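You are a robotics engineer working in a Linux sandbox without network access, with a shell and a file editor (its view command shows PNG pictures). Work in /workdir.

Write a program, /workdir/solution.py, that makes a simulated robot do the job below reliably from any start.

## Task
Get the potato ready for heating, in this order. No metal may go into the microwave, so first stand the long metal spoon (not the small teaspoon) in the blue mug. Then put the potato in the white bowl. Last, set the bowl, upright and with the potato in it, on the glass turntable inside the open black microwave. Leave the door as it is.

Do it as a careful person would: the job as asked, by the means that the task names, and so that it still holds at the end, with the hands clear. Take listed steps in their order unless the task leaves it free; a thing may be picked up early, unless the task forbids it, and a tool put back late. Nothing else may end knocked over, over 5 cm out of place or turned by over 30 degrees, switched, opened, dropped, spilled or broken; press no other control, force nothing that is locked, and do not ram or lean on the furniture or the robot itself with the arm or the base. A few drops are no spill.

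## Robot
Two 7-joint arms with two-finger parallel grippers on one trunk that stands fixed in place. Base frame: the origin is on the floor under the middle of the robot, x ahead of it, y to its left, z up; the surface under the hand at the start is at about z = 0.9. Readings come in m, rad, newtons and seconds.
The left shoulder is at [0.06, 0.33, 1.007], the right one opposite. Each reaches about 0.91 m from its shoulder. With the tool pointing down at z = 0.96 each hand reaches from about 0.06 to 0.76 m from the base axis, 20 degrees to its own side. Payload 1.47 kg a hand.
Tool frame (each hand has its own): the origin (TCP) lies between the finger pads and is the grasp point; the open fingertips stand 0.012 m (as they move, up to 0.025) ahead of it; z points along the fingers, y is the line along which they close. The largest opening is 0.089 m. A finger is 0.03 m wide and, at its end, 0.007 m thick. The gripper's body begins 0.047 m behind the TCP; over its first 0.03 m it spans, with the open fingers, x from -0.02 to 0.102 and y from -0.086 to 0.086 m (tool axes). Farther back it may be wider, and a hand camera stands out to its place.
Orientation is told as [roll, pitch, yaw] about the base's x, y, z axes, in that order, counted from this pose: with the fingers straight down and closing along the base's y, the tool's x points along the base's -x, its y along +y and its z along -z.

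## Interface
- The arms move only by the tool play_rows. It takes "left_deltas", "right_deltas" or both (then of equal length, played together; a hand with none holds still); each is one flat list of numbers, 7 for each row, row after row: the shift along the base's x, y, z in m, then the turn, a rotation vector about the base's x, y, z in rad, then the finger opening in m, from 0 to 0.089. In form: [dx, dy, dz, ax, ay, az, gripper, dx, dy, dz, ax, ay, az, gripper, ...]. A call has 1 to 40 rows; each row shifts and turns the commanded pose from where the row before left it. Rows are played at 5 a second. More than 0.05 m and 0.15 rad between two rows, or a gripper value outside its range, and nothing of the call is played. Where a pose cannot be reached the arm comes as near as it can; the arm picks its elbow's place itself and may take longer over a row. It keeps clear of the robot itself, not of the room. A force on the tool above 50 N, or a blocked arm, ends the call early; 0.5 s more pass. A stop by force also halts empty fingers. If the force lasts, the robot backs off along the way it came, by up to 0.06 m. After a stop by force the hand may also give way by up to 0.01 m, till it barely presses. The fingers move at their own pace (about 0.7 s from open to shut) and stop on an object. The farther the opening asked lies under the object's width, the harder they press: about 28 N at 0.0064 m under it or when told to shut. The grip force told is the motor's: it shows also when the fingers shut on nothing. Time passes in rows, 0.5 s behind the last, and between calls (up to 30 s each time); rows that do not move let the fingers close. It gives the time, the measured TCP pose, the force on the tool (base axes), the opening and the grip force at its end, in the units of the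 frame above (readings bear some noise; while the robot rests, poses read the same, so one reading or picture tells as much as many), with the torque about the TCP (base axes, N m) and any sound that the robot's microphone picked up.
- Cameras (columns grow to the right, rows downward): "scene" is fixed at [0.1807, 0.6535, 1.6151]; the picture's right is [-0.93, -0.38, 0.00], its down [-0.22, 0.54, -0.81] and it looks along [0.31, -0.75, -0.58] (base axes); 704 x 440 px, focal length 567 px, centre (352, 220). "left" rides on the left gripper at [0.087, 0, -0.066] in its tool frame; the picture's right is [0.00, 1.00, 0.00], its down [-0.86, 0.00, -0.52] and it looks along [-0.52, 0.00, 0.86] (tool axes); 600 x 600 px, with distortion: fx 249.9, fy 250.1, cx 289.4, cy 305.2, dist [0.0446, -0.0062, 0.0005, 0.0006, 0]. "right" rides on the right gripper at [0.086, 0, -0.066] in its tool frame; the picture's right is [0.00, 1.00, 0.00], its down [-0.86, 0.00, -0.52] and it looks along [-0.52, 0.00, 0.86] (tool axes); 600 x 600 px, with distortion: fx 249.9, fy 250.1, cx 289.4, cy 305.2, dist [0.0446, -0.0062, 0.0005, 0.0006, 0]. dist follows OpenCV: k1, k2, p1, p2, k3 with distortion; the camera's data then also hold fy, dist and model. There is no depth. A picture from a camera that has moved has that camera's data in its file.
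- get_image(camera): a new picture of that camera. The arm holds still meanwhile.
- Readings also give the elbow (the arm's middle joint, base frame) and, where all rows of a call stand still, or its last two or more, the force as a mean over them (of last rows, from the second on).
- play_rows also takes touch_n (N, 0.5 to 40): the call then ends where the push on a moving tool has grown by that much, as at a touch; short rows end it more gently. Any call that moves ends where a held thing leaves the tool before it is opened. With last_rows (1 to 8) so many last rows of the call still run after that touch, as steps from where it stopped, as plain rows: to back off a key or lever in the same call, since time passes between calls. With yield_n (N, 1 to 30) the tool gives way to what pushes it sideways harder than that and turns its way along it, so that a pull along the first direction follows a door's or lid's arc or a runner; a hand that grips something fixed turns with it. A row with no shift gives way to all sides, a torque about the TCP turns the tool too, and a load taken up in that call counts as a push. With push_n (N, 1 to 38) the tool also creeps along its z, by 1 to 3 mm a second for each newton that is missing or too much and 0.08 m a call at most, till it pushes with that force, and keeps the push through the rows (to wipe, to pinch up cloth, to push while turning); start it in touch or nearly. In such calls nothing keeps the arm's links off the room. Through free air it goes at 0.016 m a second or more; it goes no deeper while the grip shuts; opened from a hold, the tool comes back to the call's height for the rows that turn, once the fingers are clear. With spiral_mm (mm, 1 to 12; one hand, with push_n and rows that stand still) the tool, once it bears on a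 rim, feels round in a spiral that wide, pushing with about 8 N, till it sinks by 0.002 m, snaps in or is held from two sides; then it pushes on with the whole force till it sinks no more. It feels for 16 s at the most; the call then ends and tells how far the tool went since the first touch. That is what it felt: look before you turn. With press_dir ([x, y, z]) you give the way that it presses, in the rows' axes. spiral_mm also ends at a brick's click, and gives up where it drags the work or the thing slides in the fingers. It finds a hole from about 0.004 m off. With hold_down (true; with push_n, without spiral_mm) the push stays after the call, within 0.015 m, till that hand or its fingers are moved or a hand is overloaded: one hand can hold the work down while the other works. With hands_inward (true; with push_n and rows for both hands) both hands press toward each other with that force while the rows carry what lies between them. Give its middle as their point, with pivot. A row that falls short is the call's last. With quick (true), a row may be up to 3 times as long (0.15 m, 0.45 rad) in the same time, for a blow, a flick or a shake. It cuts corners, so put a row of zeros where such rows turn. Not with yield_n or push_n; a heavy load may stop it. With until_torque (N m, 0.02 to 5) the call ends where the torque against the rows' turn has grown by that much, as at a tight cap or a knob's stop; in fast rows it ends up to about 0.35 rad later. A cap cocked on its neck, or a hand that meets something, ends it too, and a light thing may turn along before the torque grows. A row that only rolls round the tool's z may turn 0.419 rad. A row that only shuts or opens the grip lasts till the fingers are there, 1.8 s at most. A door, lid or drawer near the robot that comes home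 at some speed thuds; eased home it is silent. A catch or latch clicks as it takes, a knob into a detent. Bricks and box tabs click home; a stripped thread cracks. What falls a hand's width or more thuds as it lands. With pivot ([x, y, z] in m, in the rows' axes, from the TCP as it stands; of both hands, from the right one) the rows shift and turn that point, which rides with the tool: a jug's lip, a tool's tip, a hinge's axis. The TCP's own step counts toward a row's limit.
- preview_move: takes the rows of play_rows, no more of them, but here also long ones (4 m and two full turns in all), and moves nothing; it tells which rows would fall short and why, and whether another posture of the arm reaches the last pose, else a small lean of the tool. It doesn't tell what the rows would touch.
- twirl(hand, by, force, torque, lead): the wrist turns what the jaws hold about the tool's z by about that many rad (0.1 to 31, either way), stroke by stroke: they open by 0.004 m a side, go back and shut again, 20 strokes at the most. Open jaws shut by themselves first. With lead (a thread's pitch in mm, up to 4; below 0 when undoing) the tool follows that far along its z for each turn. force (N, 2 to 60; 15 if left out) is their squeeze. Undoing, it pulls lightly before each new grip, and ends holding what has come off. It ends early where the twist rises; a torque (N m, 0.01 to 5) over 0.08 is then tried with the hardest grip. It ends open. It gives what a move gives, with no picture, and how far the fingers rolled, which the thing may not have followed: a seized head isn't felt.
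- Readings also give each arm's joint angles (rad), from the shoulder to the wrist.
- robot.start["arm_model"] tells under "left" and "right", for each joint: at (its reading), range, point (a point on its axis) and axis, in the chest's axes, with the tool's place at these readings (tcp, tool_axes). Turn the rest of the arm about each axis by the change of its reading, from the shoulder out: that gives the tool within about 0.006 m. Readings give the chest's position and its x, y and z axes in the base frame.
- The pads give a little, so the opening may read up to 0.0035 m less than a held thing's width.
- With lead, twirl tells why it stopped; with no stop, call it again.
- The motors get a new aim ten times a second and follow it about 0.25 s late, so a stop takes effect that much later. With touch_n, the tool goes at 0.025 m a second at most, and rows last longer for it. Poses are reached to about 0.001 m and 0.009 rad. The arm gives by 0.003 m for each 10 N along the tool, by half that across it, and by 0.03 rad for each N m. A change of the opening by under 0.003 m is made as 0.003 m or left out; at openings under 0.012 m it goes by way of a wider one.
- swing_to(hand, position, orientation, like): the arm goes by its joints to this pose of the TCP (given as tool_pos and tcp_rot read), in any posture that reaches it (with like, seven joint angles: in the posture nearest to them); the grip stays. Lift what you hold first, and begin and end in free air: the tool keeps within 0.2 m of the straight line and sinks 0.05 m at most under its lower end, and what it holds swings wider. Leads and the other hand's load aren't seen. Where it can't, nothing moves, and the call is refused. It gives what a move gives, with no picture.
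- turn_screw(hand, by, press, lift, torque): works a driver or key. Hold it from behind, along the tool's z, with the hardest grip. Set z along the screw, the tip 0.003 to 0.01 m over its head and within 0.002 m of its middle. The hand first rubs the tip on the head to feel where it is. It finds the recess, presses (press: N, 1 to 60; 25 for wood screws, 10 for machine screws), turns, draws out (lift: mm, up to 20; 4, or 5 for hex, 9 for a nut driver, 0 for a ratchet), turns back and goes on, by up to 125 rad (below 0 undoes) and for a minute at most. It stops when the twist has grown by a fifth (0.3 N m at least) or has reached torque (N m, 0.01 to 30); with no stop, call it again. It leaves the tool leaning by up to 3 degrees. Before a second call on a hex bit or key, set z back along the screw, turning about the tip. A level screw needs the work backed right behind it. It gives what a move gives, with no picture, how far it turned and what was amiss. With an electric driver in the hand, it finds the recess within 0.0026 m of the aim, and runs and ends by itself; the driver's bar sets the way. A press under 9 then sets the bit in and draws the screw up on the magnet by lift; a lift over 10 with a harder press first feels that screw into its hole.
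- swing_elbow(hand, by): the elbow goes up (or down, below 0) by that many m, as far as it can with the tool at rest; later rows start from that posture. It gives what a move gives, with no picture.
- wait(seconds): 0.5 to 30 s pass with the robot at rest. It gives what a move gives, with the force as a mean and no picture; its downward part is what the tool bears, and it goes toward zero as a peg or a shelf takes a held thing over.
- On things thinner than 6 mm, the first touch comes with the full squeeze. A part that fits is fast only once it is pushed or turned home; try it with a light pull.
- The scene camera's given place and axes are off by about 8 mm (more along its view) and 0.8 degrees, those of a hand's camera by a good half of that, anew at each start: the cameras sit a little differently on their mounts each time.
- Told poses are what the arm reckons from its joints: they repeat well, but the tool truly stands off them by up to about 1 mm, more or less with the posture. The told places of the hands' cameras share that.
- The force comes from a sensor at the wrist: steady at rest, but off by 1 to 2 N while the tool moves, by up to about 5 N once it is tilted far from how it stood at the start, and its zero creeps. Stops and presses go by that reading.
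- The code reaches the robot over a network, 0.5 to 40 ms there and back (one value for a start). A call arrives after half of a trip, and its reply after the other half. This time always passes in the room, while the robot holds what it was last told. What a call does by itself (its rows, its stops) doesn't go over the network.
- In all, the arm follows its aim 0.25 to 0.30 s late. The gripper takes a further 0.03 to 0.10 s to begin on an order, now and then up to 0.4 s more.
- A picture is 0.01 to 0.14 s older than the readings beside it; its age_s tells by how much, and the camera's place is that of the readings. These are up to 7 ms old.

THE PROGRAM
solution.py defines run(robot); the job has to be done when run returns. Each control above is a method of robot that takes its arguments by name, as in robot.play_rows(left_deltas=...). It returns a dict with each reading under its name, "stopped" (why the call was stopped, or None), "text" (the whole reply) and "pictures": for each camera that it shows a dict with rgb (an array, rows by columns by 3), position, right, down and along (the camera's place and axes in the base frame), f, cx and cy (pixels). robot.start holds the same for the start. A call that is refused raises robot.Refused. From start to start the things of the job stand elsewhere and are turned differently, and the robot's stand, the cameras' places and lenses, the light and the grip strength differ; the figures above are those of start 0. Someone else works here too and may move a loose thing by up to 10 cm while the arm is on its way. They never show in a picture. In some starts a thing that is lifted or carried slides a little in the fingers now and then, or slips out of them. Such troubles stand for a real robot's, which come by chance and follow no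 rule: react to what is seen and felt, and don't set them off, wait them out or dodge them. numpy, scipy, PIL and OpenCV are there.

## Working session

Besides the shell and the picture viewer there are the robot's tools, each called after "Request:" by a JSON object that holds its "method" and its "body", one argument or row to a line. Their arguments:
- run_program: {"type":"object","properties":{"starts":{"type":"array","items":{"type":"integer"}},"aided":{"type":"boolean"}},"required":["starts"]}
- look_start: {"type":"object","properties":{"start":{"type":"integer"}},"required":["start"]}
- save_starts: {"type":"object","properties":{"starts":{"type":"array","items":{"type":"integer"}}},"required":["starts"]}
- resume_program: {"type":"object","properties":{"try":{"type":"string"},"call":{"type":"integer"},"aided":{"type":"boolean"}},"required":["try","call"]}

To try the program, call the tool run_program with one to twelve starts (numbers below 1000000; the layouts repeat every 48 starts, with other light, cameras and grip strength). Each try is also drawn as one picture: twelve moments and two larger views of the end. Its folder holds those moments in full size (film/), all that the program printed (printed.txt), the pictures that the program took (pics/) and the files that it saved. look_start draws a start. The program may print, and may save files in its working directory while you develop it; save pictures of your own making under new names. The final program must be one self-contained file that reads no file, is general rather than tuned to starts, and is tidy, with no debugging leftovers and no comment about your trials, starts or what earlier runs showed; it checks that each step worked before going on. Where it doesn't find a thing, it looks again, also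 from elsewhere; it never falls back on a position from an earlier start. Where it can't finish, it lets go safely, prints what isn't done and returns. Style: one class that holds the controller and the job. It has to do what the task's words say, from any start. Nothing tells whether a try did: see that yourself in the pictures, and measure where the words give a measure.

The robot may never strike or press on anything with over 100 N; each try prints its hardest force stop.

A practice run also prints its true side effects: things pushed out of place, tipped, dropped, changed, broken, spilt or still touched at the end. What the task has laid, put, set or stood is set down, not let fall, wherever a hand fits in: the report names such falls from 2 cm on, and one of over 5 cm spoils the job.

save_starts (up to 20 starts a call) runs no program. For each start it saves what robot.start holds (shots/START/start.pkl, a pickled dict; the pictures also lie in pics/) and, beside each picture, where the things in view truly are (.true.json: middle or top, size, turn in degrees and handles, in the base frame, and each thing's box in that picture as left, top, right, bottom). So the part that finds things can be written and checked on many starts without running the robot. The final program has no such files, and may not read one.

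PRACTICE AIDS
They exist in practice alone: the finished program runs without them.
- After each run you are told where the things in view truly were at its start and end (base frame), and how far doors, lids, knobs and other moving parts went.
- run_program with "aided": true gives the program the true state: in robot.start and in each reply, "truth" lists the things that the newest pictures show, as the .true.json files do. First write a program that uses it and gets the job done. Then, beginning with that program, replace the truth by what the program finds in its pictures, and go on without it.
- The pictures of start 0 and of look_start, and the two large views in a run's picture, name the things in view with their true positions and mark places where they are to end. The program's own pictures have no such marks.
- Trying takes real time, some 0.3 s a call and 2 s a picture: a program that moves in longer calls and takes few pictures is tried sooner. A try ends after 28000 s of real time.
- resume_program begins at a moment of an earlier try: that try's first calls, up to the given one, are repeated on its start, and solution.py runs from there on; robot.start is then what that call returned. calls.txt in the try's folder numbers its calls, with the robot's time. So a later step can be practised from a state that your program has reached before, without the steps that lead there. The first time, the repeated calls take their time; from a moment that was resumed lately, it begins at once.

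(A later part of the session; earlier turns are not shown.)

```bash
cd /workdir; ls -la . src dev runs; cat src/a_head.py
```

```text
.:
total 76
drwxr-xr-x  8 agent agent  4096 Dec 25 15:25 .
drwxr-xr-x 22 root  root   4096 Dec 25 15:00 ..
drwxr-xr-x  2 agent agent  4096 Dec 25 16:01 dev
drwxr-xr-x  2 agent agent  4096 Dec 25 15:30 pics
drwxr-xr-x  9 agent agent  4096 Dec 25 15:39 runs
drwxr-xr-x 52 agent agent  4096 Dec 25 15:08 shots
-rw-r--r--  1 agent agent 42529 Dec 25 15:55 solution.py
drwxr-xr-x  2 agent agent  4096 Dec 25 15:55 src
drwxr-xr-x  3 agent agent  4096 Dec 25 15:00 start0

dev:
total 80
drwxr-xr-x 2 agent agent 4096 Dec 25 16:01 .
drwxr-xr-x 8 agent agent 4096 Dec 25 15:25 ..
-rw-r--r-- 1 agent agent  389 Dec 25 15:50 allmock.sh
-rw-r--r-- 1 agent agent 1875 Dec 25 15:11 base.py
-rw-r--r-- 1 agent agent 1161 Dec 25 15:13 cam.py
-rw-r--r-- 1 agent agent 3020 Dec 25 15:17 gs.py
-rw-r--r-- 1 agent agent 1484 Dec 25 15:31 gs2.py
-rw-r--r-- 1 agent agent 2123 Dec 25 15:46 gs3.py
-rw-r--r-- 1 agent agent 1295 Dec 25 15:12 kin.py
-rw-r--r-- 1 agent agent 1814 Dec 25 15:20 links.py
-rw-r--r-- 1 agent agent 1033 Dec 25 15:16 meas.py
-rw-r--r-- 1 agent agent 2773 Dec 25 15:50 mock.py
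-rw-r--r-- 1 agent agent  648 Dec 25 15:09 montage.py
-rw-r--r-- 1 agent agent  809 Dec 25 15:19 ns.py
-rw-r--r-- 1 agent agent 1015 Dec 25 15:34 t1.py
-rw-r--r-- 1 agent agent  901 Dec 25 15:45 t2.py
-rw-r--r-- 1 agent agent  857 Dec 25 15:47 t3.py
-rw-r--r-- 1 agent agent  594 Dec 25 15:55 t4.py
-rw-r--r-- 1 agent agent  767 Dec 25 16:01 t5.py
-rw-r--r-- 1 agent agent  454 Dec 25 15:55 truth.py

runs:
total 36
drwxr-xr-x 9 agent agent 4096 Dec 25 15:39 .
drwxr-xr-x 8 agent agent 4096 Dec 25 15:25 ..
drwxr-xr-x 4 agent agent 4096 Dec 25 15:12 004_start0
drwxr-xr-x 4 agent agent 4096 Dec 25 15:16 005_start12
drwxr-xr-x 4 agent agent 4096 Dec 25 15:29 006_start0
drwxr-xr-x 4 agent agent 4096 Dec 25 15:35 007_start0
drwxr-xr-x 4 agent agent 4096 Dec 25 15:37 008_start0
drwxr-xr-x 4 agent agent 4096 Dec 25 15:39 009_start0
drwxr-xr-x 4 agent agent 4096 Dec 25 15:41 010_start0

src:
total 100
drwxr-xr-x 2 agent agent  4096 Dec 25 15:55 .
drwxr-xr-x 8 agent agent  4096 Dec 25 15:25 ..
-rw-r--r-- 1 agent agent  8102 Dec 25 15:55 a_head.py
-rw-r--r-- 1 agent agent    78 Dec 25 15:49 build_aid.sh
-rw-r--r-- 1 agent agent 17544 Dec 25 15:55 c_motion.py
-rw-r--r-- 1 agent agent 13343 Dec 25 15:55 d_job.py
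-rw-r--r-- 1 agent agent  3540 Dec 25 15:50 x_aid.py
-rw-r--r-- 1 agent agent 10844 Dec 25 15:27 x_dev1.py
-rw-r--r-- 1 agent agent 12209 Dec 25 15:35 x_probe.py
-rw-r--r-- 1 agent agent 12686 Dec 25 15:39 x_probe2.py
"""Stand the spoon in the mug, put the potato in the bowl, set the bowl in the microwave.

The right hand does the work; the left hand holds its camera over the counter. Each move is
tried first on a model of the arm and of what the cameras have found.
"""
import itertools
from types import SimpleNamespace as Record

import cv2
import numpy as np
from scipy import ndimage, optimize
from scipy.spatial.transform import Rotation

UP = np.array([0.0, 0.0, 1.0])
HAND_DOWN = np.diag([-1.0, 1.0, -1.0])
WIDE = 0.089
COUNTER = 0.9

# Sizes of the things, in m.
BOWL_RADIUS, BOWL_HEIGHT, BOWL_FLOOR = 0.0745, 0.068, 0.009
BOWL_WALL = np.array([[0.0, 0.005], [0.028, 0.005], [0.042, 0.015], [0.053, 0.025],
                      [0.061, 0.037], [0.0665, 0.049], [0.0725, 0.066]])  # (radius, height), mid-wall
BOWL_FLARE = 19.0  # degrees by which the wall leans out at the rim
MUG_RADIUS, MUG_HEIGHT, MUG_FLOOR, MUG_HANDLE = 0.039, 0.095, 0.008, 0.078
POTATO_HALF = np.array([0.0455, 0.033, 0.0265])
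SPOON_LENGTH, SPOON_GRIP = 0.189, 0.150  # the grip is counted from the tip of the head

# Ways for the spoon to lean in the mug: to which side of the hand's heading, how far, and the drawback.
MUG_LEANS = [(0, 30, 0), (45, 22, 0.004), (-45, 22, 0.004), (90, 15, 0.007), (-90, 15, 0.007), (0, 6, 0.008), (180, 10, 0.01)]

# The hand at the bowl's rim: its pitch, and the TCP ahead of, out from and above the bowl's foot.
# The way out turns the hand about its highest point, because the microwave's ceiling is close.
RIM_HOLD, RIM_OPENING = (38, 0.001, 0.068, 0.0615), 0.036
RIM_EXIT = [(25, -0.007, 0.068, 0.080), (10, -0.017, 0.082, 0.102), (10, -0.10, 0.084, 0.104)]

# The microwave in its own frame: origin under the turntable's middle, x inward, y to the left.
OVEN_FRONT, OVEN_BACK, OVEN_RIGHT, OVEN_LEFT = -0.148, 0.135, -0.160, 0.142
OVEN_FLOOR, OVEN_CEILING, TURNTABLE = COUNTER + 0.047, COUNTER + 0.243, COUNTER + 0.065
TURNTABLE_RADIUS = 0.125
DOOR_HINGE, DOOR_LENGTH, DOOR_ANGLE = (-0.1555, 0.176), 0.378, 169.5

# Capsules round the right arm's links, all joints at zero, from the shoulder: joint, ends, radius.
LINKS = [(1, (0, 0.07, 0), (0, 0.07, 0.13), 0.056),
         (1, (0, 0.07, 0.13), (0, -0.005, 0.135), 0.056),
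         (2, (0, 0, 0.19), (0.052, 0.025, 0.293), 0.055),
         (3, (0.052, -0.068, 0.293), (-0.025, -0.065, 0.37), 0.052),
         (3, (-0.025, -0.065, 0.37), (-0.025, 0.005, 0.38), 0.052),
         (4, (-0.025, 0, 0.44), (-0.025, -0.06, 0.55), 0.043),
         (4, (-0.025, -0.06, 0.55), (-0.025, -0.06, 0.636), 0.047),
         (5, (-0.025, 0.015, 0.636), (-0.101, 0, 0.636), 0.047),
         (6, (-0.101, 0, 0.65), (-0.101, 0, 0.69), 0.040)]


class Unfinished(Exception):
    """A step cannot be done."""


# ---------------------------------------------------------------- geometry

def norm(v):
    return np.linalg.norm(v, axis=-1)


def unit(v):
    v = np.asarray(v, float)
    return v / norm(v)[..., None]


def turn(axis, degrees):
    return Rotation.from_rotvec(unit(axis) * np.radians(degrees)).as_matrix()


def level(degrees):
    """The horizontal unit vector with this heading."""
    return np.array([np.cos(np.radians(degrees)), np.sin(np.radians(degrees)), 0.0])


def heading_of(v):
    return float(np.degrees(np.arctan2(v[1], v[0])))


def at_height(point, z):
    return np.array([point[0], point[1], z])


def axes(z, x):
    """The rotation matrix with this z axis and its x axis nearest to x."""
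    z = unit(z)
    x = unit(x - z * (z @ x))
    return np.column_stack([x, np.cross(z, x), z])


def hand_axes(heading, tilt=0.0, roll=0.0):
    """Fingers down, tilted toward the heading and rolled to its left; the camera is behind."""
    return turn(UP, heading) @ turn([0, -1, 0], tilt) @ turn([1, 0, 0], roll) @ HAND_DOWN


def turn_between(first, second):
    return Rotation.from_matrix(second @ np.swapaxes(first, -1, -2)).as_rotvec()


def in_steps(poses, shift=0.012, angle=0.08):
    """Poses along the straight legs between the given ones, both ends included."""
    steps = [poses[0]]
    for (p, r), (q, s) in zip(poses, poses[1:]):
        twist = turn_between(r, s)
        count = max(1, int(np.ceil(max(norm(q - p) / shift, norm(twist) / angle))))
        shares = np.arange(1, count + 1) / count
        turns = Rotation.from_rotvec(np.outer(shares, twist)).as_matrix()
        steps += [(p + share * (q - p), t @ r) for share, t in zip(shares, turns)]
    return steps


def ring(radius, count):
    angles = np.linspace(0, 2 * np.pi, count, endpoint=False)
    return radius * np.column_stack([np.cos(angles), np.sin(angles), np.zeros(count)])


def grid(*ranges):
    return np.array(list(itertools.product(*ranges)), float)


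def hand_points(opening):
    """Points on the outside of the hand, in tool axes, at this opening."""
    crank = np.arcsin((opening / 2 - 0.009) / 0.055)
    tip, inner = 0.055 * np.cos(crank) - 0.030, opening / 2
    knuckle = [0.035 + 0.057 * np.sin(crank + 0.42), -0.091 + 0.057 * np.cos(crank + 0.42)]
    finger = np.vstack([
        grid([-0.016, 0, 0.016], [inner, inner + 0.007], tip - np.linspace(0, 0.038, 5)),
        grid([-0.01, 0.01], [inner + 0.014], tip - np.linspace(0.009, 0.04, 4)),
        np.linspace([-0.014, inner + 0.014, tip - 0.04], [-0.008, *knuckle], 5),
        np.linspace([0.014, inner + 0.014, tip - 0.04], [0.008, *knuckle], 5),
        np.linspace([0, *knuckle], [0, 0.05, -0.085], 3)])
    body = [grid([-0.02, 0, 0.026], np.linspace(-0.044, 0.044, 5), [-0.047])]
    circle = ring(1, 20)
    for share in np.linspace(0.05, 1, 8):
        x, y, _ = (np.sign(circle) * np.abs(circle) ** (0.35 + 0.3 * share)).T
        x = x * np.where(x > 0, min(0.028 + 0.014 * share, 0.037), 0.021 + 0.016 * share)
        body.append(np.column_stack([x, y * (0.051 - 0.006 * share ** 3), 0 * x - 0.047 - 0.093 * share]))
    body += [ring(0.038, 14) - z * UP for z in np.linspace(0.155, 0.215, 5)]
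    body.append(grid([-0.048], [-0.016, 0, 0.016], np.linspace(-0.12, -0.08, 5)))
    body.append(grid([-0.01, 0.01], [-0.053], [-0.172, -0.15]))
    camera = grid([-0.0135, 0, 0.0135], [-0.014, 0, 0.014], [-0.024, -0.012, 0]) @ axes(
        [-0.517, 0, 0.856], np.array([1.0, 0, 0])).T + [0.087, 0, -0.066]
    strut = np.linspace([0.037, 0, -0.118], [0.087, 0, -0.085], 5)
    return np.vstack([finger, finger * [1, -1, 1], *body, camera, strut])


def bowl_points():
    """Points on the outside of a bowl that stands at the origin."""
    return np.vstack([ring(0.032, 12)] + [ring(r + 0.002, 24) + (z + 0.002) * UP for r, z in BOWL_WALL[3::3]])


# ---------------------------------------------------------------- solids, as distance functions

def box(origin, heading, low, high):
    frame, middle, half = turn(UP, heading), np.add(high, low) / 2, np.subtract(high, low) / 2

    def distance(points):
        outside = np.abs((points - origin) @ frame - middle) - half
        return norm(np.maximum(outside, 0)) + np.minimum(outside.max(-1), 0)
    return distance


def cylinder(centre, radius, top):
    def distance(points):
        side, above = norm(points[..., :2] - centre[:2]) - radius, points[..., 2] - top
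        return np.hypot(np.maximum(side, 0), np.maximum(above, 0)) + np.minimum(np.maximum(side, above), 0)
    return distance


def capsule(first, second, radius):
    def distance(points):
        share = np.clip((points - first) @ (second - first) / norm(second - first) ** 2, 0, 1)
        return norm(points - first - share[..., None] * (second - first)) - radius
    return distance


def balls(centres, radii):
    def distance(points):
        squares = (points ** 2).sum(-1)[..., None] - 2 * points @ centres.T + (centres ** 2).sum(-1)
        return (np.sqrt(np.maximum(squares, 0)) - radii).min(-1)
    return distance


def bowl_shell(foot):
    pieces = [capsule(a, b, 0.0025) for a, b in zip(BOWL_WALL, BOWL_WALL[1:])]

    def distance(points):
        section = np.stack([norm(points[..., :2] - foot[:2]), points[..., 2] - foot[2]], -1)
        return np.min([piece(section) for piece in pieces], axis=0)
    return distance
```

```bash
cd /workdir; cat src/c_motion.py
```

```text
# ---------------------------------------------------------------- the controller and the job

class PotatoJob:
    def __init__(self, robot):
        self.robot = robot
        self.state = robot.start
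        self.random = np.random.default_rng(0)
        self.arms = {hand: self.arm_at_zero(hand) for hand in ("left", "right")}
        self.opening = {"left": WIDE, "right": WIDE}
        self.mounts = {hand: np.zeros(6) for hand in self.arms}
        self.oven = self.bowl = self.mug = self.potato = self.spoon = self.load = None
        self.first_reach = self.reach_to_the_right()

    # ------------------------------------------------------------ arm model

    def arm_at_zero(self, hand):
        """The arm's joint axes, tool and link spheres with all joints at zero."""
        model = self.robot.start["arm_model"][hand]
        chest = np.array(self.robot.start["chest position"])
        arm = Record(points=np.array(model["point"]) + chest, axes=unit(model["axis"]),
                     tcp=np.array(model["tcp"]) + chest, limits=np.array(model["range"]),
                     tool=Rotation.from_matrix(np.array(model["tool_axes"]).T).as_matrix())
        zero = self.forward(arm, -np.array([model["at"]]))
        arm.points, arm.axes, arm.tcp, arm.tool = zero.points[0], zero.axes[0], zero.tcp[0], zero.tool[0]
        mirror = np.array([1, -1 if hand == "left" else 1, 1])
        arm.centres = arm.points[0] + mirror * np.vstack([np.linspace(a, b, 4) for _, a, b, _ in LINKS])
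        arm.joint_of = np.repeat([link[0] for link in LINKS], 4)
        arm.radii = np.repeat([link[3] for link in LINKS], 4)
        return arm

    @staticmethod
    def forward(arm, postures):
        """Forward kinematics for many postures at once."""
        count = len(postures)
        own = Rotation.from_rotvec((postures[:, :, None] * arm.axes).reshape(-1, 3)).as_matrix()
        own = own.reshape(count, 7, 3, 3)
        turns, shifts = np.empty((count, 7, 3, 3)), np.empty((count, 7, 3))
        total, shift = np.eye(3), np.zeros(3)
        for joint, point in enumerate(arm.points):
            shift = shift + total @ point
            total = total @ own[:, joint]
            shift = shift - total @ point
            turns[:, joint], shifts[:, joint] = total, shift
        return Record(turns=turns, shifts=shifts, tcp=total @ arm.tcp + shift, tool=total @ arm.tool,
                      points=np.einsum("njab,jb->nja", turns, arm.points) + shifts,
                      axes=np.einsum("njab,jb->nja", turns, arm.axes))

    @staticmethod
    def jacobian(chain):
        levers = np.cross(chain.axes, chain.tcp[:, None] - chain.points)
        return np.concatenate([levers, 0.3 * chain.axes], axis=2).transpose(0, 2, 1)

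    def solve(self, hand, postures, pose, rounds):
        """Bring each posture to the pose by least joint motion, as the arm does; tell which got there."""
        arm = self.arms[hand]
        for left in range(rounds, -1, -1):
            chain = self.forward(arm, postures)
            error = np.hstack([pose[0] - chain.tcp, 0.3 * turn_between(chain.tool, pose[1])])
            if not left or norm(error).max() < 2e-4:
                break
            jacobian = self.jacobian(chain)
            across = jacobian.transpose(0, 2, 1)
            step = (across @ np.linalg.solve(jacobian @ across + 1e-4 * np.eye(6), error[..., None]))[..., 0]
            step *= np.minimum(1, 0.35 / (np.abs(step).max(1, keepdims=True) + 1e-9))
            postures = np.clip(postures + step, *arm.limits.T)
        return postures, norm(error) < 0.001

    def postures_for(self, hand, pose):
        seeds = grid([-1.4, -0.7, 0, 0.7, 1.4], [0.2], [-1.2, -0.4, 0.4, 1.2], [1.7], [0], [1.4], [-2, 0, 2])
        postures, reached = self.solve(hand, np.vstack([self.joints(hand), seeds]), pose, 40)
        return postures[reached]

    def link_centres(self, hand, chain):
        arm = self.arms[hand]
        turns, shifts = chain.turns[:, arm.joint_of], chain.shifts[:, arm.joint_of]
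        return np.einsum("nkab,kb->nka", turns, arm.centres) + shifts

    def reach_to_the_right(self):
        arm = self.arms["right"]
        centres = self.link_centres("right", self.forward(arm, self.joints("right")[None]))[0]
        return (centres[:, 1] - arm.radii).min()

    # ------------------------------------------------------------ room model

    def in_oven(self, x, y, z=0.0):
        return at_height(self.oven.centre, z) + turn(UP, self.oven.heading) @ [x, y, 0]

    def solids(self, hand, ignore=()):
        """What the arm has to keep clear of, but for the things named in ignore."""
        origin = np.zeros(3)
        other = "left" if hand == "right" else "right"
        chain = self.forward(self.arms[other], self.joints(other)[None])
        spots = np.array([[0, -0.05, -0.015], [0, 0.05, -0.015], [0, -0.045, -0.07], [0, 0.045, -0.07],
                          [0.075, 0, -0.08], [0, 0, -0.12]]) @ chain.tool[0].T + chain.tcp[0]
        found = {"post": cylinder(np.array([-0.1, 0.0]), 0.09, 2.0),
                 "other arm": balls(np.vstack([self.link_centres(other, chain)[0], spots]),
                                    np.append(self.arms[other].radii, [0.05] * len(spots)) + 0.015)}
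        if self.oven is None:
            found["unseen"] = box(origin, 0, (0.3, -2, 0), (2, 2, COUNTER + 0.255))
            found["unseen far"] = box(origin, 0, (0.62, -2, 0), (2, 2, 3))
            found["wall"] = lambda points: points[..., 1] - min(self.first_reach - 0.008, -0.48)
        else:
            found.update(self.oven_solids())
        if self.bowl is not None:
            found["bowl"] = bowl_shell(self.bowl)
        if self.mug is not None:
            found["mug"] = cylinder(self.mug.centre, MUG_RADIUS, COUNTER + MUG_HEIGHT)
            if self.mug.handle is None:
                found["mug handle"] = cylinder(self.mug.centre, MUG_HANDLE, COUNTER + 0.085)
            else:
                found["mug handle"] = box(self.mug.centre, self.mug.handle, (0, -0.01, 0), (MUG_HANDLE, 0.01, 0.085))
        if self.potato is not None:
            half = level(self.potato.heading) * (POTATO_HALF[0] - 0.029)
            found["potato"] = capsule(self.potato.centre - half, self.potato.centre + half, 0.031)
        if self.spoon is not None:
            found["spoon"] = capsule(self.spoon.tip, self.spoon.end, self.spoon.doubt + 0.008)
        return {name: solid for name, solid in found.items() if name not in ignore}

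    def oven_solids(self):
        """The microwave with its door, the counter, and the side wall that its back corner stands at."""
        place = (at_height(self.oven.centre, 0), self.oven.heading)
        top = COUNTER + 0.275
        corner = self.in_oven(0.14, -0.285)
        hinge = (self.in_oven(*DOOR_HINGE), self.oven.heading + DOOR_ANGLE)
        return {"counter": box(np.zeros(3), 0, (0.17, -2, 0), (2, 2, COUNTER)),
                "wall": lambda points: points[..., 1] - corner[1],
                "oven floor": box(*place, (OVEN_FRONT, -0.3, 0), (0.2, 0.18, OVEN_FLOOR)),
                "oven roof": box(*place, (OVEN_FRONT, -0.3, OVEN_CEILING), (0.2, 0.18, top + 0.1)),
                "oven left": box(*place, (OVEN_FRONT, OVEN_LEFT, 0), (0.2, 0.18, top)),
                "oven right": box(*place, (OVEN_FRONT, -0.3, 0), (0.2, OVEN_RIGHT, top)),
                "oven back": box(*place, (OVEN_BACK, -0.3, 0), (0.2, 0.18, top)),
                "panel": box(*place, (OVEN_FRONT - 0.035, -0.3, 0), (0, -0.185, top)),
                "corner": box(at_height(corner, 0), 0, (-0.41, 0, 0), (0, 0.095, COUNTER + 0.17)),
                "turntable": cylinder(self.oven.centre, TURNTABLE_RADIUS, TURNTABLE + 0.007),
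                "door": box(*hinge, (0, -0.025, 0), (DOOR_LENGTH, 0.017, top)),
                "latch": box(*hinge, (DOOR_LENGTH - 0.035, 0, COUNTER + 0.05), (DOOR_LENGTH, 0.032, top - 0.04))}

    @staticmethod
    def gaps(solids, points, radii=0.0):
        """For each set of points (second-last axis), the least distance to any of the solids."""
        low, high = points.min(-2), points.max(-2)
        middle, spread = (low + high) / 2, norm(high - low) / 2 + np.max(radii)
        least = np.full(len(points), 0.05)
        for solid in solids.values():
            near = solid(middle) - spread < least
            if near.any():
                least[near] = np.minimum(least[near], (solid(points[near]) - radii).min(-1))
        return least

    def outline(self, hand="right"):
        """Points on the hand and on what it holds, in tool axes."""
        points = hand_points(self.state[hand + "_opening"])
        return points if hand == "left" or self.load is None else np.vstack([points, self.load])

    def tool_gap(self, points, poses, ignore=(), hand="right"):
        """The least room that these points, given in tool axes, have on the way through the poses."""
        steps = in_steps(poses)
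        places, turns = np.array([p for p, _ in steps]), np.array([r for _, r in steps])
        return self.gaps(self.solids(hand, ignore), points @ turns.transpose(0, 2, 1) + places[:, None]).min()

    def arm_gaps(self, hand, postures, solids, with_hand=False):
        """For each posture the least room of the links, against the solids, the arm itself and its stops."""
        arm = self.arms[hand]
        chain = self.forward(arm, postures)
        centres = self.link_centres(hand, chain)
        least = self.gaps(solids, centres, arm.radii)
        points = self.outline(hand) @ chain.tool.transpose(0, 2, 1) + chain.tcp[:, None]
        if with_hand:
            least = np.minimum(least, self.gaps(solids, points))
        inner, outer = arm.joint_of <= 2, np.flatnonzero(arm.joint_of >= 4)[4:]
        wrist = norm(centres[:, outer, None] - centres[:, None, inner]) - arm.radii[outer, None] - arm.radii[inner]
        lens = chain.tool @ [0.09, 0, -0.08] + chain.tcp
        own = norm(centres[:, arm.joint_of <= 4] - lens[:, None]) - arm.radii[arm.joint_of <= 4] - 0.025
        base = cylinder(arm.points[0], 0.065, arm.points[0][2] + 0.05)
        stops = np.minimum(postures - arm.limits[:, 0], arm.limits[:, 1] - postures).min(1)
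        stretch = postures[:, 3] - 0.45
        return np.min([least, 0.07 * stops, 0.07 * stretch, wrist.min((1, 2)), own.min(1), base(points[:, ::6]).min(1),
                       (base(centres[:, outer]) - arm.radii[outer]).min(1)], axis=0)

    def path_gaps(self, hand, postures, poses):
        """For each starting posture, the links' least room on the way through the poses; -1 if it falls short."""
        solids = self.solids(hand)
        least, alive = np.full(len(postures), 0.05), np.arange(len(postures))
        for pose in in_steps(poses, 0.025, 0.12):
            following, reached = self.solve(hand, postures, pose, 4)
            reached &= np.abs(following - postures).max(1) < 0.4
            room = np.where(reached, self.arm_gaps(hand, following, solids), -1)
            least[alive] = np.minimum(least[alive], room)
            postures, alive = following[room > 0], alive[room > 0]
            if not len(alive):
                break
        return least

    def best_posture(self, hand, poses):
        """The posture at the first pose from which the arm follows the others best, with its merit; or None."""
        postures = self.postures_for(hand, poses[0])
        room = self.path_gaps(hand, postures, poses) if len(postures) else np.zeros(0)
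        postures, room = postures[room > 0.01], room[room > 0.01]
        if not len(postures):
            return None
        merit = np.minimum(room, 0.025) - 0.001 * norm(postures - self.joints(hand)) - 0.002 * norm(postures[:, [0, 1, 2, 4]])
        return Record(joints=postures[np.argmax(merit)], merit=merit.max())

    # ------------------------------------------------------------ moving

    def joints(self, hand):
        return np.array(self.state[hand + "_joint angles"])

    def pose(self, hand="right"):
        turned = Rotation.from_euler("xyz", self.state[hand + "_tcp_rot"]).as_matrix()
        return np.array(self.state[hand + "_tool_pos"]), turned @ HAND_DOWN

    def joint_route(self, hand, goal):
        """Postures that lead to the goal through free air, or None."""
        solids, start = self.solids(hand), self.joints(hand)
        arm = self.arms[hand]
        needed = min(0.015, self.arm_gaps(hand, np.array([start, goal]), solids, True).min() - 0.002)

        def free(first, second):
            line = np.linspace(first, second, int(np.abs(second - first).max() / 0.04) + 2)
            return all(self.arm_gaps(hand, part, solids, True).min() > needed for part in (line[::6], line))

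        def raised(posture, by):
            chain = self.forward(arm, posture[None])
            return self.solve(hand, posture[None], (chain.tcp[0] + by * UP, chain.tool[0]), 12)[0][0]

        if free(start, goal):
            return [goal]
        ends = [(start, goal)] + [(raised(start, by), raised(goal, by)) for by in (0.06, 0.12, 0.2)]
        ends = [(a, b) for a, b in ends if free(start, a) and free(b, goal)]
        for spread in np.linspace(0, 0.8, 40):
            for first, last in ends:
                middle = np.clip((first + last) / 2 + self.random.normal(0, spread, 7), *(0.95 * arm.limits.T))
                if free(first, middle) and free(middle, last):
                    return [first, middle, last, goal]
        return None

    def travel(self, hand, route):
        """Go through these postures, the tool by rows and the elbow by swings with the tool at rest."""
        route = [self.joints(hand)] + list(route)
        line = np.vstack([np.linspace(a, b, int(np.abs(b - a).max() / 0.1) + 2)[1:] for a, b in zip(route, route[1:])])
        chain = self.forward(self.arms[hand], line)
        posture, poses = route[0], []
        for index, goal in enumerate(line):
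            poses.append((chain.tcp[index], chain.tool[index]))
            posture = self.solve(hand, posture[None], poses[-1], 4)[0][0]
            if self.astray(hand, posture, goal) > 1 or index == len(line) - 1:
                if not self.follow(poses, 0.24, hand):
                    return False
                if self.astray(hand, self.joints(hand), goal) > 0.5:
                    self.set_elbow(hand, goal)
                posture, poses = self.joints(hand), []
                if self.astray(hand, posture, goal) > 1.5:
                    return False
        return True

    def astray(self, hand, posture, goal):
        """How far two postures differ; 1 is as much as a planned way has room for."""
        centres = self.link_centres(hand, self.forward(self.arms[hand], np.array([posture, goal])))
        return max(norm(centres[0] - centres[1]).max() / 0.018, np.abs(posture - goal).max() / 0.4)

    def set_elbow(self, hand, posture):
        try:
            self.take(self.robot.swing_to(hand=hand, position=self.state[hand + "_tool_pos"],
                                          orientation=self.state[hand + "_tcp_rot"], like=posture.tolist()))
        except self.robot.Refused:
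            pass

    def go_to(self, poses, hand="right"):
        """Bring the hand through free air to the first pose, in a posture that can follow the others."""
        for _ in range(3):
            here, outline = self.pose(hand), self.outline(hand)
            needed = min(0.015, *(self.tool_gap(outline, [end], hand=hand) - 0.002 for end in (here, poses[0])))
            if self.tool_gap(outline, [here, poses[0]], hand=hand) > needed and self.can_follow(poses, hand):
                return self.follow(poses[:1], 0.12, hand)
            goal = self.best_posture(hand, poses)
            route = None if goal is None else self.joint_route(hand, goal.joints)
            if route is None:
                return False
            if self.travel(hand, route) and self.can_follow(poses, hand, 0.005):
                return True
            if self.state["stopped"]:
                return False
        return False

    def can_follow(self, poses, hand="right", room=0.012):
        return self.path_gaps(hand, self.joints(hand)[None], [self.pose(hand)] + list(poses))[0] > room

    def take(self, reply):
        self.state = reply

    def play(self, hand, rows, **options):
        self.take(self.robot.play_rows(**{hand + "_deltas": np.ravel(rows).tolist()}, **options))
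        return not self.state["stopped"]

    def follow(self, poses, speed=0.12, hand="right", **options):
        """Move the hand along straight legs through the poses; tell whether nothing stopped it."""
        steps = in_steps([self.pose(hand)] + list(poses), speed / 5, min(0.14, 1.2 * speed))
        rows = [[*(q - p), *turn_between(r, s), self.opening[hand]] for (p, r), (q, s) in zip(steps, steps[1:])]
        return all(self.play(hand, rows[first:first + 40], **options) for first in range(0, len(rows), 40))

    def set_fingers(self, opening, rows=2):
        """Bring the right fingers to this opening, over so many rows; give the opening that they reach."""
        begin = min(self.state["right_opening"], WIDE)
        self.opening["right"] = opening
        self.play("right", [[0] * 6 + [max(0.0, value)] for value in np.linspace(begin, opening, rows)[1:]]
                  + [[0] * 6 + [opening]] * 2)
        return self.state["right_opening"]

    def weight(self):
        """The downward force on the right hand, at rest."""
        self.take(self.robot.wait(seconds=0.6))
        return -self.state["right_force"][2]
```

```bash
cd /workdir; cat src/d_job.py; cat src/x_aid.py; cat src/build_aid.sh
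```

```text
    # ------------------------------------------------------------ looking round

    def get_ready(self):
        """Put the left camera over the counter, out of the right arm's way, and find the microwave."""
        if not self.go_to([(np.array([0.30, 0.33, 1.36]), hand_axes(-80, 22))], hand="left"):
            raise Unfinished("the left arm cannot get out of the way")
        for y, heading in ((-0.17, 0), (-0.2, -20), (-0.1, 20)):
            if self.oven is None and self.go_to([(np.array([0.42, y, 1.27]), hand_axes(heading, 30))]):
                self.look("first")
        if self.oven is None:
            raise Unfinished("the microwave is not to be seen")
        if self.go_to([(self.in_oven(-0.38, 0, COUNTER + 0.25), hand_axes(self.oven.heading, 38))]):
            self.look("oven")

    def survey(self):
        """Look over the counter in front of the microwave, from the place that is nearest for the arm."""
        middle = self.in_oven(-0.55, 0, COUNTER + 0.37)
        poses = [(middle + 0.085 * level(heading) - [0.02, 0, 0], hand_axes(heading, -12)) for heading in (0, 180)]
        self.set_fingers(WIDE)
        if self.start_on([Record(merit=0, poses=[pose]) for pose in poses]) is None:
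            raise Unfinished("there is no way to a place to look from")
        self.look("survey")
        self.look("survey", "left")

    def start_on(self, plans):
        """Go to the first pose of the best plan that the arm can carry out; give that plan, or None."""
        rated = []
        for plan in sorted(plans, key=lambda plan: -plan.merit)[:30]:
            posture = self.best_posture("right", plan.poses)
            if posture is not None:
                rated.append((plan.merit + posture.merit, plan))
            if len(rated) == 4:
                break
        for _, plan in sorted(rated, key=lambda pair: -pair[0]):
            if self.go_to(plan.poses):
                return plan
            if self.state["stopped"]:
                break
        return None

    def close_in(self, planner, name):
        """Hover over a thing until a look from there shows it where the plan has it; give that plan."""
        plan = None
        for _ in range(4):
            plans = planner()
            near = [new for new in plans if plan and new.kind == plan.kind and norm(new.poses[0][0] - plan.poses[0][0]) < 0.03]
            if near and self.can_follow(near[0].poses, room=0.004):
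                return near[0]
            plan = self.start_on(plans)
            if plan is None:
                return None
            self.note("plan", name, plan.kind, plan.merit)
            self.look("above" + name)
        return None

    # ------------------------------------------------------------ the spoon

    def spoon_plans(self):
        along = unit(self.spoon.end - self.spoon.tip)
        slope = np.degrees(np.arcsin(along[2]))
        plans = []
        for tilt, roll in itertools.product((0, -12, 12), (0, 15, -15, 28, -28)):
            r = turn(along, roll) @ hand_axes(heading_of(along), slope - 27 + tilt)
            p = self.spoon.tip + SPOON_GRIP * along - 0.013 * r[:, 2]
            p[2] += max(0, COUNTER + 0.002 - (hand_points(0.01) @ r.T + p)[:, 2].min())
            above, lifted = (p - 0.08 * r[:, 2], r), (p + 0.115 * UP - 0.02 * level(heading_of(along)), r)
            gap = self.tool_gap(hand_points(0.04), [above, (p, r), lifted], ["spoon", "counter"])
            if gap > 0.004:
                held = Record(tip=r.T @ (self.spoon.tip - p), end=r.T @ (self.spoon.end - p))
                plans.append(Record(kind=(tilt, roll), merit=min(gap, 0.012) - 0.0002 * (abs(tilt) + abs(roll)),
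                                    poses=[above, (p, r), lifted], held=held))
        return plans

    def mug_plans(self, held):
        """Ways to bring the held spoon head first into the mug, so that it leans as it will come to rest."""
        along = unit(held.end - held.tip)
        own = axes(along, np.array([0, 1.0, 0]))
        spoon = np.vstack([np.linspace(held.tip, held.end, 12), held.tip + 0.03 * along + [[0, 0.02, 0], [0, -0.02, 0]]])
        shut, slack = hand_points(0.01), hand_points(0.04)
        plans = []
        for heading, (side, lean, cost) in itertools.product(range(-30, 211, 15), MUG_LEANS):
            def pose(lean, offset, z):
                way = level(heading + side)
                r = axes(UP + np.tan(np.radians(lean)) * way, level(heading + 90)) @ own.T
                return at_height(self.mug.centre + offset * way, z) - r @ held.tip, r
            over, down = pose(lean / 3, 0, COUNTER + MUG_HEIGHT + 0.025), pose(lean, -0.0005 * lean, COUNTER + MUG_FLOOR)
            half = pose(lean / 2, -0.0001 * lean, COUNTER + 0.05)
            before, away = (over[0] - 0.075 * level(heading), over[1]), (down[0] - 0.06 * down[1][:, 2] + 0.02 * UP, down[1])
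            gap = min(self.tool_gap(shut, [before, over, half, down], ["spoon"]), self.tool_gap(slack, [down, away], ["spoon"]),
                      self.tool_gap(spoon, [before, over, half, down], ["spoon", "mug", "mug handle", "counter"]) + 0.01)
            if gap > 0.008:
                merit = min(gap, 0.025) - cost - 0.00006 * abs(heading - 105)
                plans.append(Record(kind=(heading, side), merit=merit, poses=[before, over, half, down, away], load=spoon))
        return plans

    def stand_spoon(self):
        self.survey()
        self.set_fingers(0.04)
        plan = self.close_in(self.spoon_plans, "spoon")
        if plan is None:
            raise Unfinished("no way to the spoon")
        above, grasp, lifted = plan.poses
        self.follow([above, (grasp[0] - 0.03 * grasp[1][:, 2], grasp[1])])
        self.look("nearspoon")
        self.follow([grasp], touch_n=4)
        self.look("atspoon")
        self.set_fingers(0.0, 4)
        self.follow([lifted], 0.08)
        self.look("liftspoon")
        self.spoon, held = None, plan.held
        self.held = held
        self.load = np.linspace(held.tip, held.end, 12)
        plan = self.close_in(lambda: self.mug_plans(self.held), "mug")
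        if plan is None:
            raise Unfinished("no way to the mug")
        self.look("beforemug", "left")
        held = self.held
        before, over, half, down, away = plan.poses
        self.follow([over], 0.08)
        self.look("overmug")
        self.follow([half, down, (down[0] - 0.01 * UP, down[1])], touch_n=2.5)
        self.note("down", down[0])
        self.look("inmug")
        self.set_fingers(0.04, 5)
        self.load = None
        self.follow([away], 0.06)
        self.look("awaymug")
        p, r = down
        self.spoon = Record(tip=p + r @ held.tip, end=p + r @ held.end, doubt=0.02)

    # ------------------------------------------------------------ the potato

    def potato_plans(self):
        wide, holding = hand_points(WIDE), hand_points(0.075)
        plans = []
        for flip, off, tilt, roll in itertools.product((0, 180), (0, 12, -12), (0, 15, -15), (0, 12, -12, 22, -22)):
            r = hand_axes(self.potato.heading + flip + off, tilt, roll)
            p = self.potato.centre + (0.008 + 0.0002 * abs(roll)) * UP
            above = (p - 0.09 * r[:, 2], r)
            gap = min(self.tool_gap(wide, [above, (p, r)], ["potato", "counter"]), self.tool_gap(wide, [(p, r)], ["potato"]) + 0.01)
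            if gap < 0.004:
                continue
            for heading in (30, 60, 0, 90, -30):
                twist = (heading - self.potato.heading + 90) % 180 - 90
                q, s = at_height(self.bowl, p[2] + BOWL_FLOOR), turn(UP, twist) @ r
                room = self.tool_gap(holding, [(q + 0.1 * UP, s), (q, s)], ["potato", "bowl", "counter"])
                if room > 0.01:
                    merit = (min(gap, 0.02) + min(room, 0.02) - 0.0003 * (abs(off) + abs(roll)) - 0.0002 * abs(tilt)
                             - 0.00005 * abs(heading - 35))
                    plans.append(Record(kind=(flip, off, tilt, roll, heading), merit=merit,
                                        poses=[above, (p, r), (p + 0.11 * UP, r), (q + 0.1 * UP, s), (q, s)]))
        return plans

    def fill_bowl(self):
        self.survey()
        plan = self.close_in(self.potato_plans, "potato")
        if plan is None:
            raise Unfinished("no way to the potato")
        above, grasp, lifted, over, down = plan.poses
        self.follow([above, (grasp[0] - 0.045 * grasp[1][:, 2], grasp[1])])
        self.look("nearpotato")
        self.follow([grasp], touch_n=4)
        self.look("atpotato")
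        self.set_fingers(0.0)
        self.follow([lifted], 0.08)
        self.look("liftpotato")
        self.follow([over], 0.1)
        self.look("overbowl")
        down = (at_height(self.bowl, down[0][2]), down[1])
        self.follow([(down[0] + 0.07 * UP, down[1]), (down[0] - 0.01 * UP, down[1])], touch_n=2.5)
        self.note("down", down[0])
        self.set_fingers(min(WIDE, self.state["right_opening"] + 0.014), 5)
        self.follow([(down[0] + 0.1 * UP, down[1])], 0.06)
        self.look("awaypotato")

    # ------------------------------------------------------------ the bowl

    @staticmethod
    def rim_hold(foot, side, heading, hold=RIM_HOLD):
        """The pose with the bowl's wall between the fingers, on its left (1) or right (-1) side."""
        pitch, ahead, out, up = hold
        wall = turn([1, 0, 0], -side * BOWL_FLARE) @ UP
        fingers = np.cos(np.radians(pitch)) * level(0) - np.sin(np.radians(pitch)) * wall
        return foot + turn(UP, heading) @ [ahead, side * out, up], turn(UP, heading) @ axes(fingers, -UP)

    def bowl_plans(self):
        plans = []
        porch = self.in_oven(-0.27, 0, TURNTABLE + 0.028)
        for side, heading in itertools.product((1, -1), range(-90, 151, 15)):
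            p, r = grasp = self.rim_hold(self.bowl, side, heading)
            above = (p + 0.065 * np.cross(level(heading), r[:, 1]) * np.sign(np.cross(level(heading), r[:, 1])[2]), r)
            entry = self.oven.heading + side * 40
            raised = at_height(self.bowl, porch[2])
            carry = [self.rim_hold(raised + share * (porch - raised), side, heading + share * (entry - heading))
                     for share in np.linspace(0, 1, 7)]
            load = np.vstack([hand_points(0.016), (bowl_points() + self.bowl - p) @ r])
            gap = min(self.tool_gap(hand_points(RIM_OPENING), [above, grasp], ["bowl", "potato", "counter"]),
                      self.tool_gap(load, [grasp] + carry, ["bowl", "potato", "counter"]))
            if gap > 0.006:
                beside = self.tool_gap(hand_points(RIM_OPENING), [grasp], ["bowl", "counter"])
                merit = min(gap, 0.025) + 0.5 * min(beside, 0.004) - 0.00005 * abs(heading - entry) + 0.003 * side
                inside = [self.rim_hold(self.in_oven(-0.03, 0, TURNTABLE - 0.003), side, entry, hold) for hold in [RIM_HOLD] + RIM_EXIT]
                plans.append(Record(kind=(side, heading), merit=merit, poses=[above, grasp, *carry, *inside, (inside[-1][0] - 0.12 * level(self.oven.heading), inside[-1][1])]))
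        return plans

    def load_oven(self):
        self.survey()
        self.set_fingers(RIM_OPENING)
        plan = self.close_in(self.bowl_plans, "bowl")
        if plan is None:
            raise Unfinished("no way to the bowl")
        side, _ = plan.kind
        entry = self.oven.heading + side * 40
        above, grasp, *carry = plan.poses[:-5]
        self.follow([above])
        self.follow([grasp], touch_n=4)
        self.look("atbowl")
        self.set_fingers(0.0, 5)
        self.follow([(grasp[0] + 0.015 * UP, grasp[1])], 0.04)
        self.look("bowlup")
        self.follow(carry, 0.08)
        self.look("porch")

        def held(depth, lift, tilt=0.0):
            foot = self.in_oven(depth, 0, TURNTABLE + lift)
            back = level(entry + side * 125)
            p, r = self.rim_hold(foot, side, entry)
            edge, tip = foot + 0.032 * back, turn(np.cross(UP, back), tilt)
            return edge + tip @ (p - edge), tip @ r
        self.follow([held(-0.2, 0.028)], 0.08)
        self.follow([held(-0.07, 0.024)], touch_n=4)
        self.follow([held(-0.07, -0.01)], 0.012, touch_n=2.5)
        hang = self.pose()[0][2] - held(0, 0)[0][2]
        self.note("hang", hang)
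        self.look("touchdown")
        self.follow([held(-0.07, hang + 0.005, 6), held(-0.02, hang + 0.005, 6)], touch_n=8)
        self.note("in")
        self.follow([held(-0.02, hang - 0.01, 6)], 0.012, touch_n=2.5)
        hang = self.pose()[0][2] - held(0, 0, 6)[0][2]
        self.note("hang", hang)
        self.follow([held(-0.02, hang - 0.001, 2)], touch_n=6)
        self.note("level")
        self.look("set")
        self.set_fingers(RIM_OPENING, 6)
        foot = self.in_oven(-0.02, 0, TURNTABLE)
        out = [self.rim_hold(foot, side, entry, hold) for hold in RIM_EXIT]
        self.follow(out, touch_n=4)
        self.note("out")
        self.look("out")
        self.follow([(out[-1][0] - 0.12 * level(self.oven.heading), out[-1][1])], 0.08)
        self.look("back")
        self.go_to([(self.in_oven(-0.33, 0, COUNTER + 0.22), hand_axes(self.oven.heading, 45))])
        self.look("final")

    def run(self):
        self.get_ready()
        self.stand_spoon()
        self.fill_bowl()
        self.load_oven()

    # ------------------------------------------------------------ dev
    def note(self, *what):
        s = self.state
        print(f"{s['time']:6.1f}", *what, f"| p={s['right_tool_pos']} F={s['right_force']} M={s['right_moment']} o={s['right_opening']} q={s['right_joint angles']}")

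    def take(self, reply):
        self.state = reply
        extra = [l for l in reply['text'].split('\n') if l and not l.startswith(('left', 'right', 'time', 'chest', 'truth'))]
        if reply['stopped'] or extra:
            self.note('STOP', str(reply['stopped'])[:110], [e[:150] for e in extra if not e.startswith('stopped')])

    def look(self, tag, hand="right"):
        import pickle
        r = self.robot.get_image(camera=hand)
        self.count = getattr(self, 'count', 0) + 1
        if r['pictures']:
            pic = dict(r['pictures'][hand]); pic['rgb'] = cv2.imencode('.png', pic['rgb'])[1]
            pickle.dump({'pic': pic, 'truth': r['truth'], 'last': {k: v for k, v in self.state.items() if k not in ('pictures', 'truth', 'text')}}, open(f'p{self.count:02d}_{tag}_{hand}.pkl', 'wb'))
        self.take_truth(r['truth'], tag)
        if tag == 'atspoon': self.held0 = None
        if tag == 'abovemug':
            self.held0 = self.held0 or self.held
            self.held = self.truly_held(self.held0)

    def truly_held(self, held):
        t = self.latest.get('spoon'); p, r = self.pose()
        c = r.T @ (np.array(t['centre']) - p); c0 = self.spoon_centre_in_hand
        a = np.degrees(np.arctan2(c[0], c[2]) - np.arctan2(c0[0], c0[2]))
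        self.note('spoon in hand', c0.round(3), c.round(3), round(a, 1))
        R = turn([0, 1, 0], a); shift = c - R @ c0
        return Record(tip=R @ held.tip + shift, end=R @ held.end + shift)

    def take_truth(self, truth, tag=''):
        p, r = self.pose()
        for t in truth:
            n = t['name']
            c = np.array(t.get('centre', t.get('top', [0, 0, 0])), float)
            if n in ('spoon', 'mug', 'potato', 'cereal bowl') and c[1] < 0.5:
                self.__dict__.setdefault('latest', {})[n] = t
                key = (t['centre'], t['yaw'], t['tilt'])
                old = self.__dict__.setdefault('seen', {}).get(n)
                if old is None or norm(np.subtract(old[0], key[0])) > 0.0015 or abs(old[2] - key[2]) > 1:
                    self.seen[n] = key
                    print(f"{self.state['time']:6.1f}    truth", tag, n, key, t['foot_top_z'], 'in hand', (r.T @ (c - p)).round(3), self.state['right_opening'])
            if n == 'microwave cavity' and tag:
                self.oven = Record(centre=c, heading=t['yaw'] + 90)
            if n == 'cereal bowl':
                self.bowl = at_height(c, c[2] - 0.034)
            if n == 'mug' and c[1] < 0.5:
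                self.mug = Record(centre=at_height(c - 0.019 * level(t['yaw']), COUNTER), handle=t['yaw'])
            if n == 'potato':
                self.potato = Record(centre=c, heading=t['yaw'])
            if n == 'spoon' and tag == 'atspoon':
                self.spoon_centre_in_hand = r.T @ (c - p)
            if n == 'spoon' and t['tilt'] < 40 and tag in ('', 'first', 'oven', 'survey', 'abovespoon') and c[2] < 0.97:
                u = level(t['yaw'] + 180)
                self.spoon = Record(tip=at_height(c - 0.082 * u, 0.912), end=at_height(c + 0.085 * u, 0.997), doubt=0.0)


def run(robot):
    job = PotatoJob(robot)
    job.take_truth(robot.start['truth'])
    try:
        job.run()
    except Unfinished as why:
        print('UNFINISHED', why)
cd /workdir/src; cat a_head.py c_motion.py d_job.py x_aid.py > ../solution.py
```

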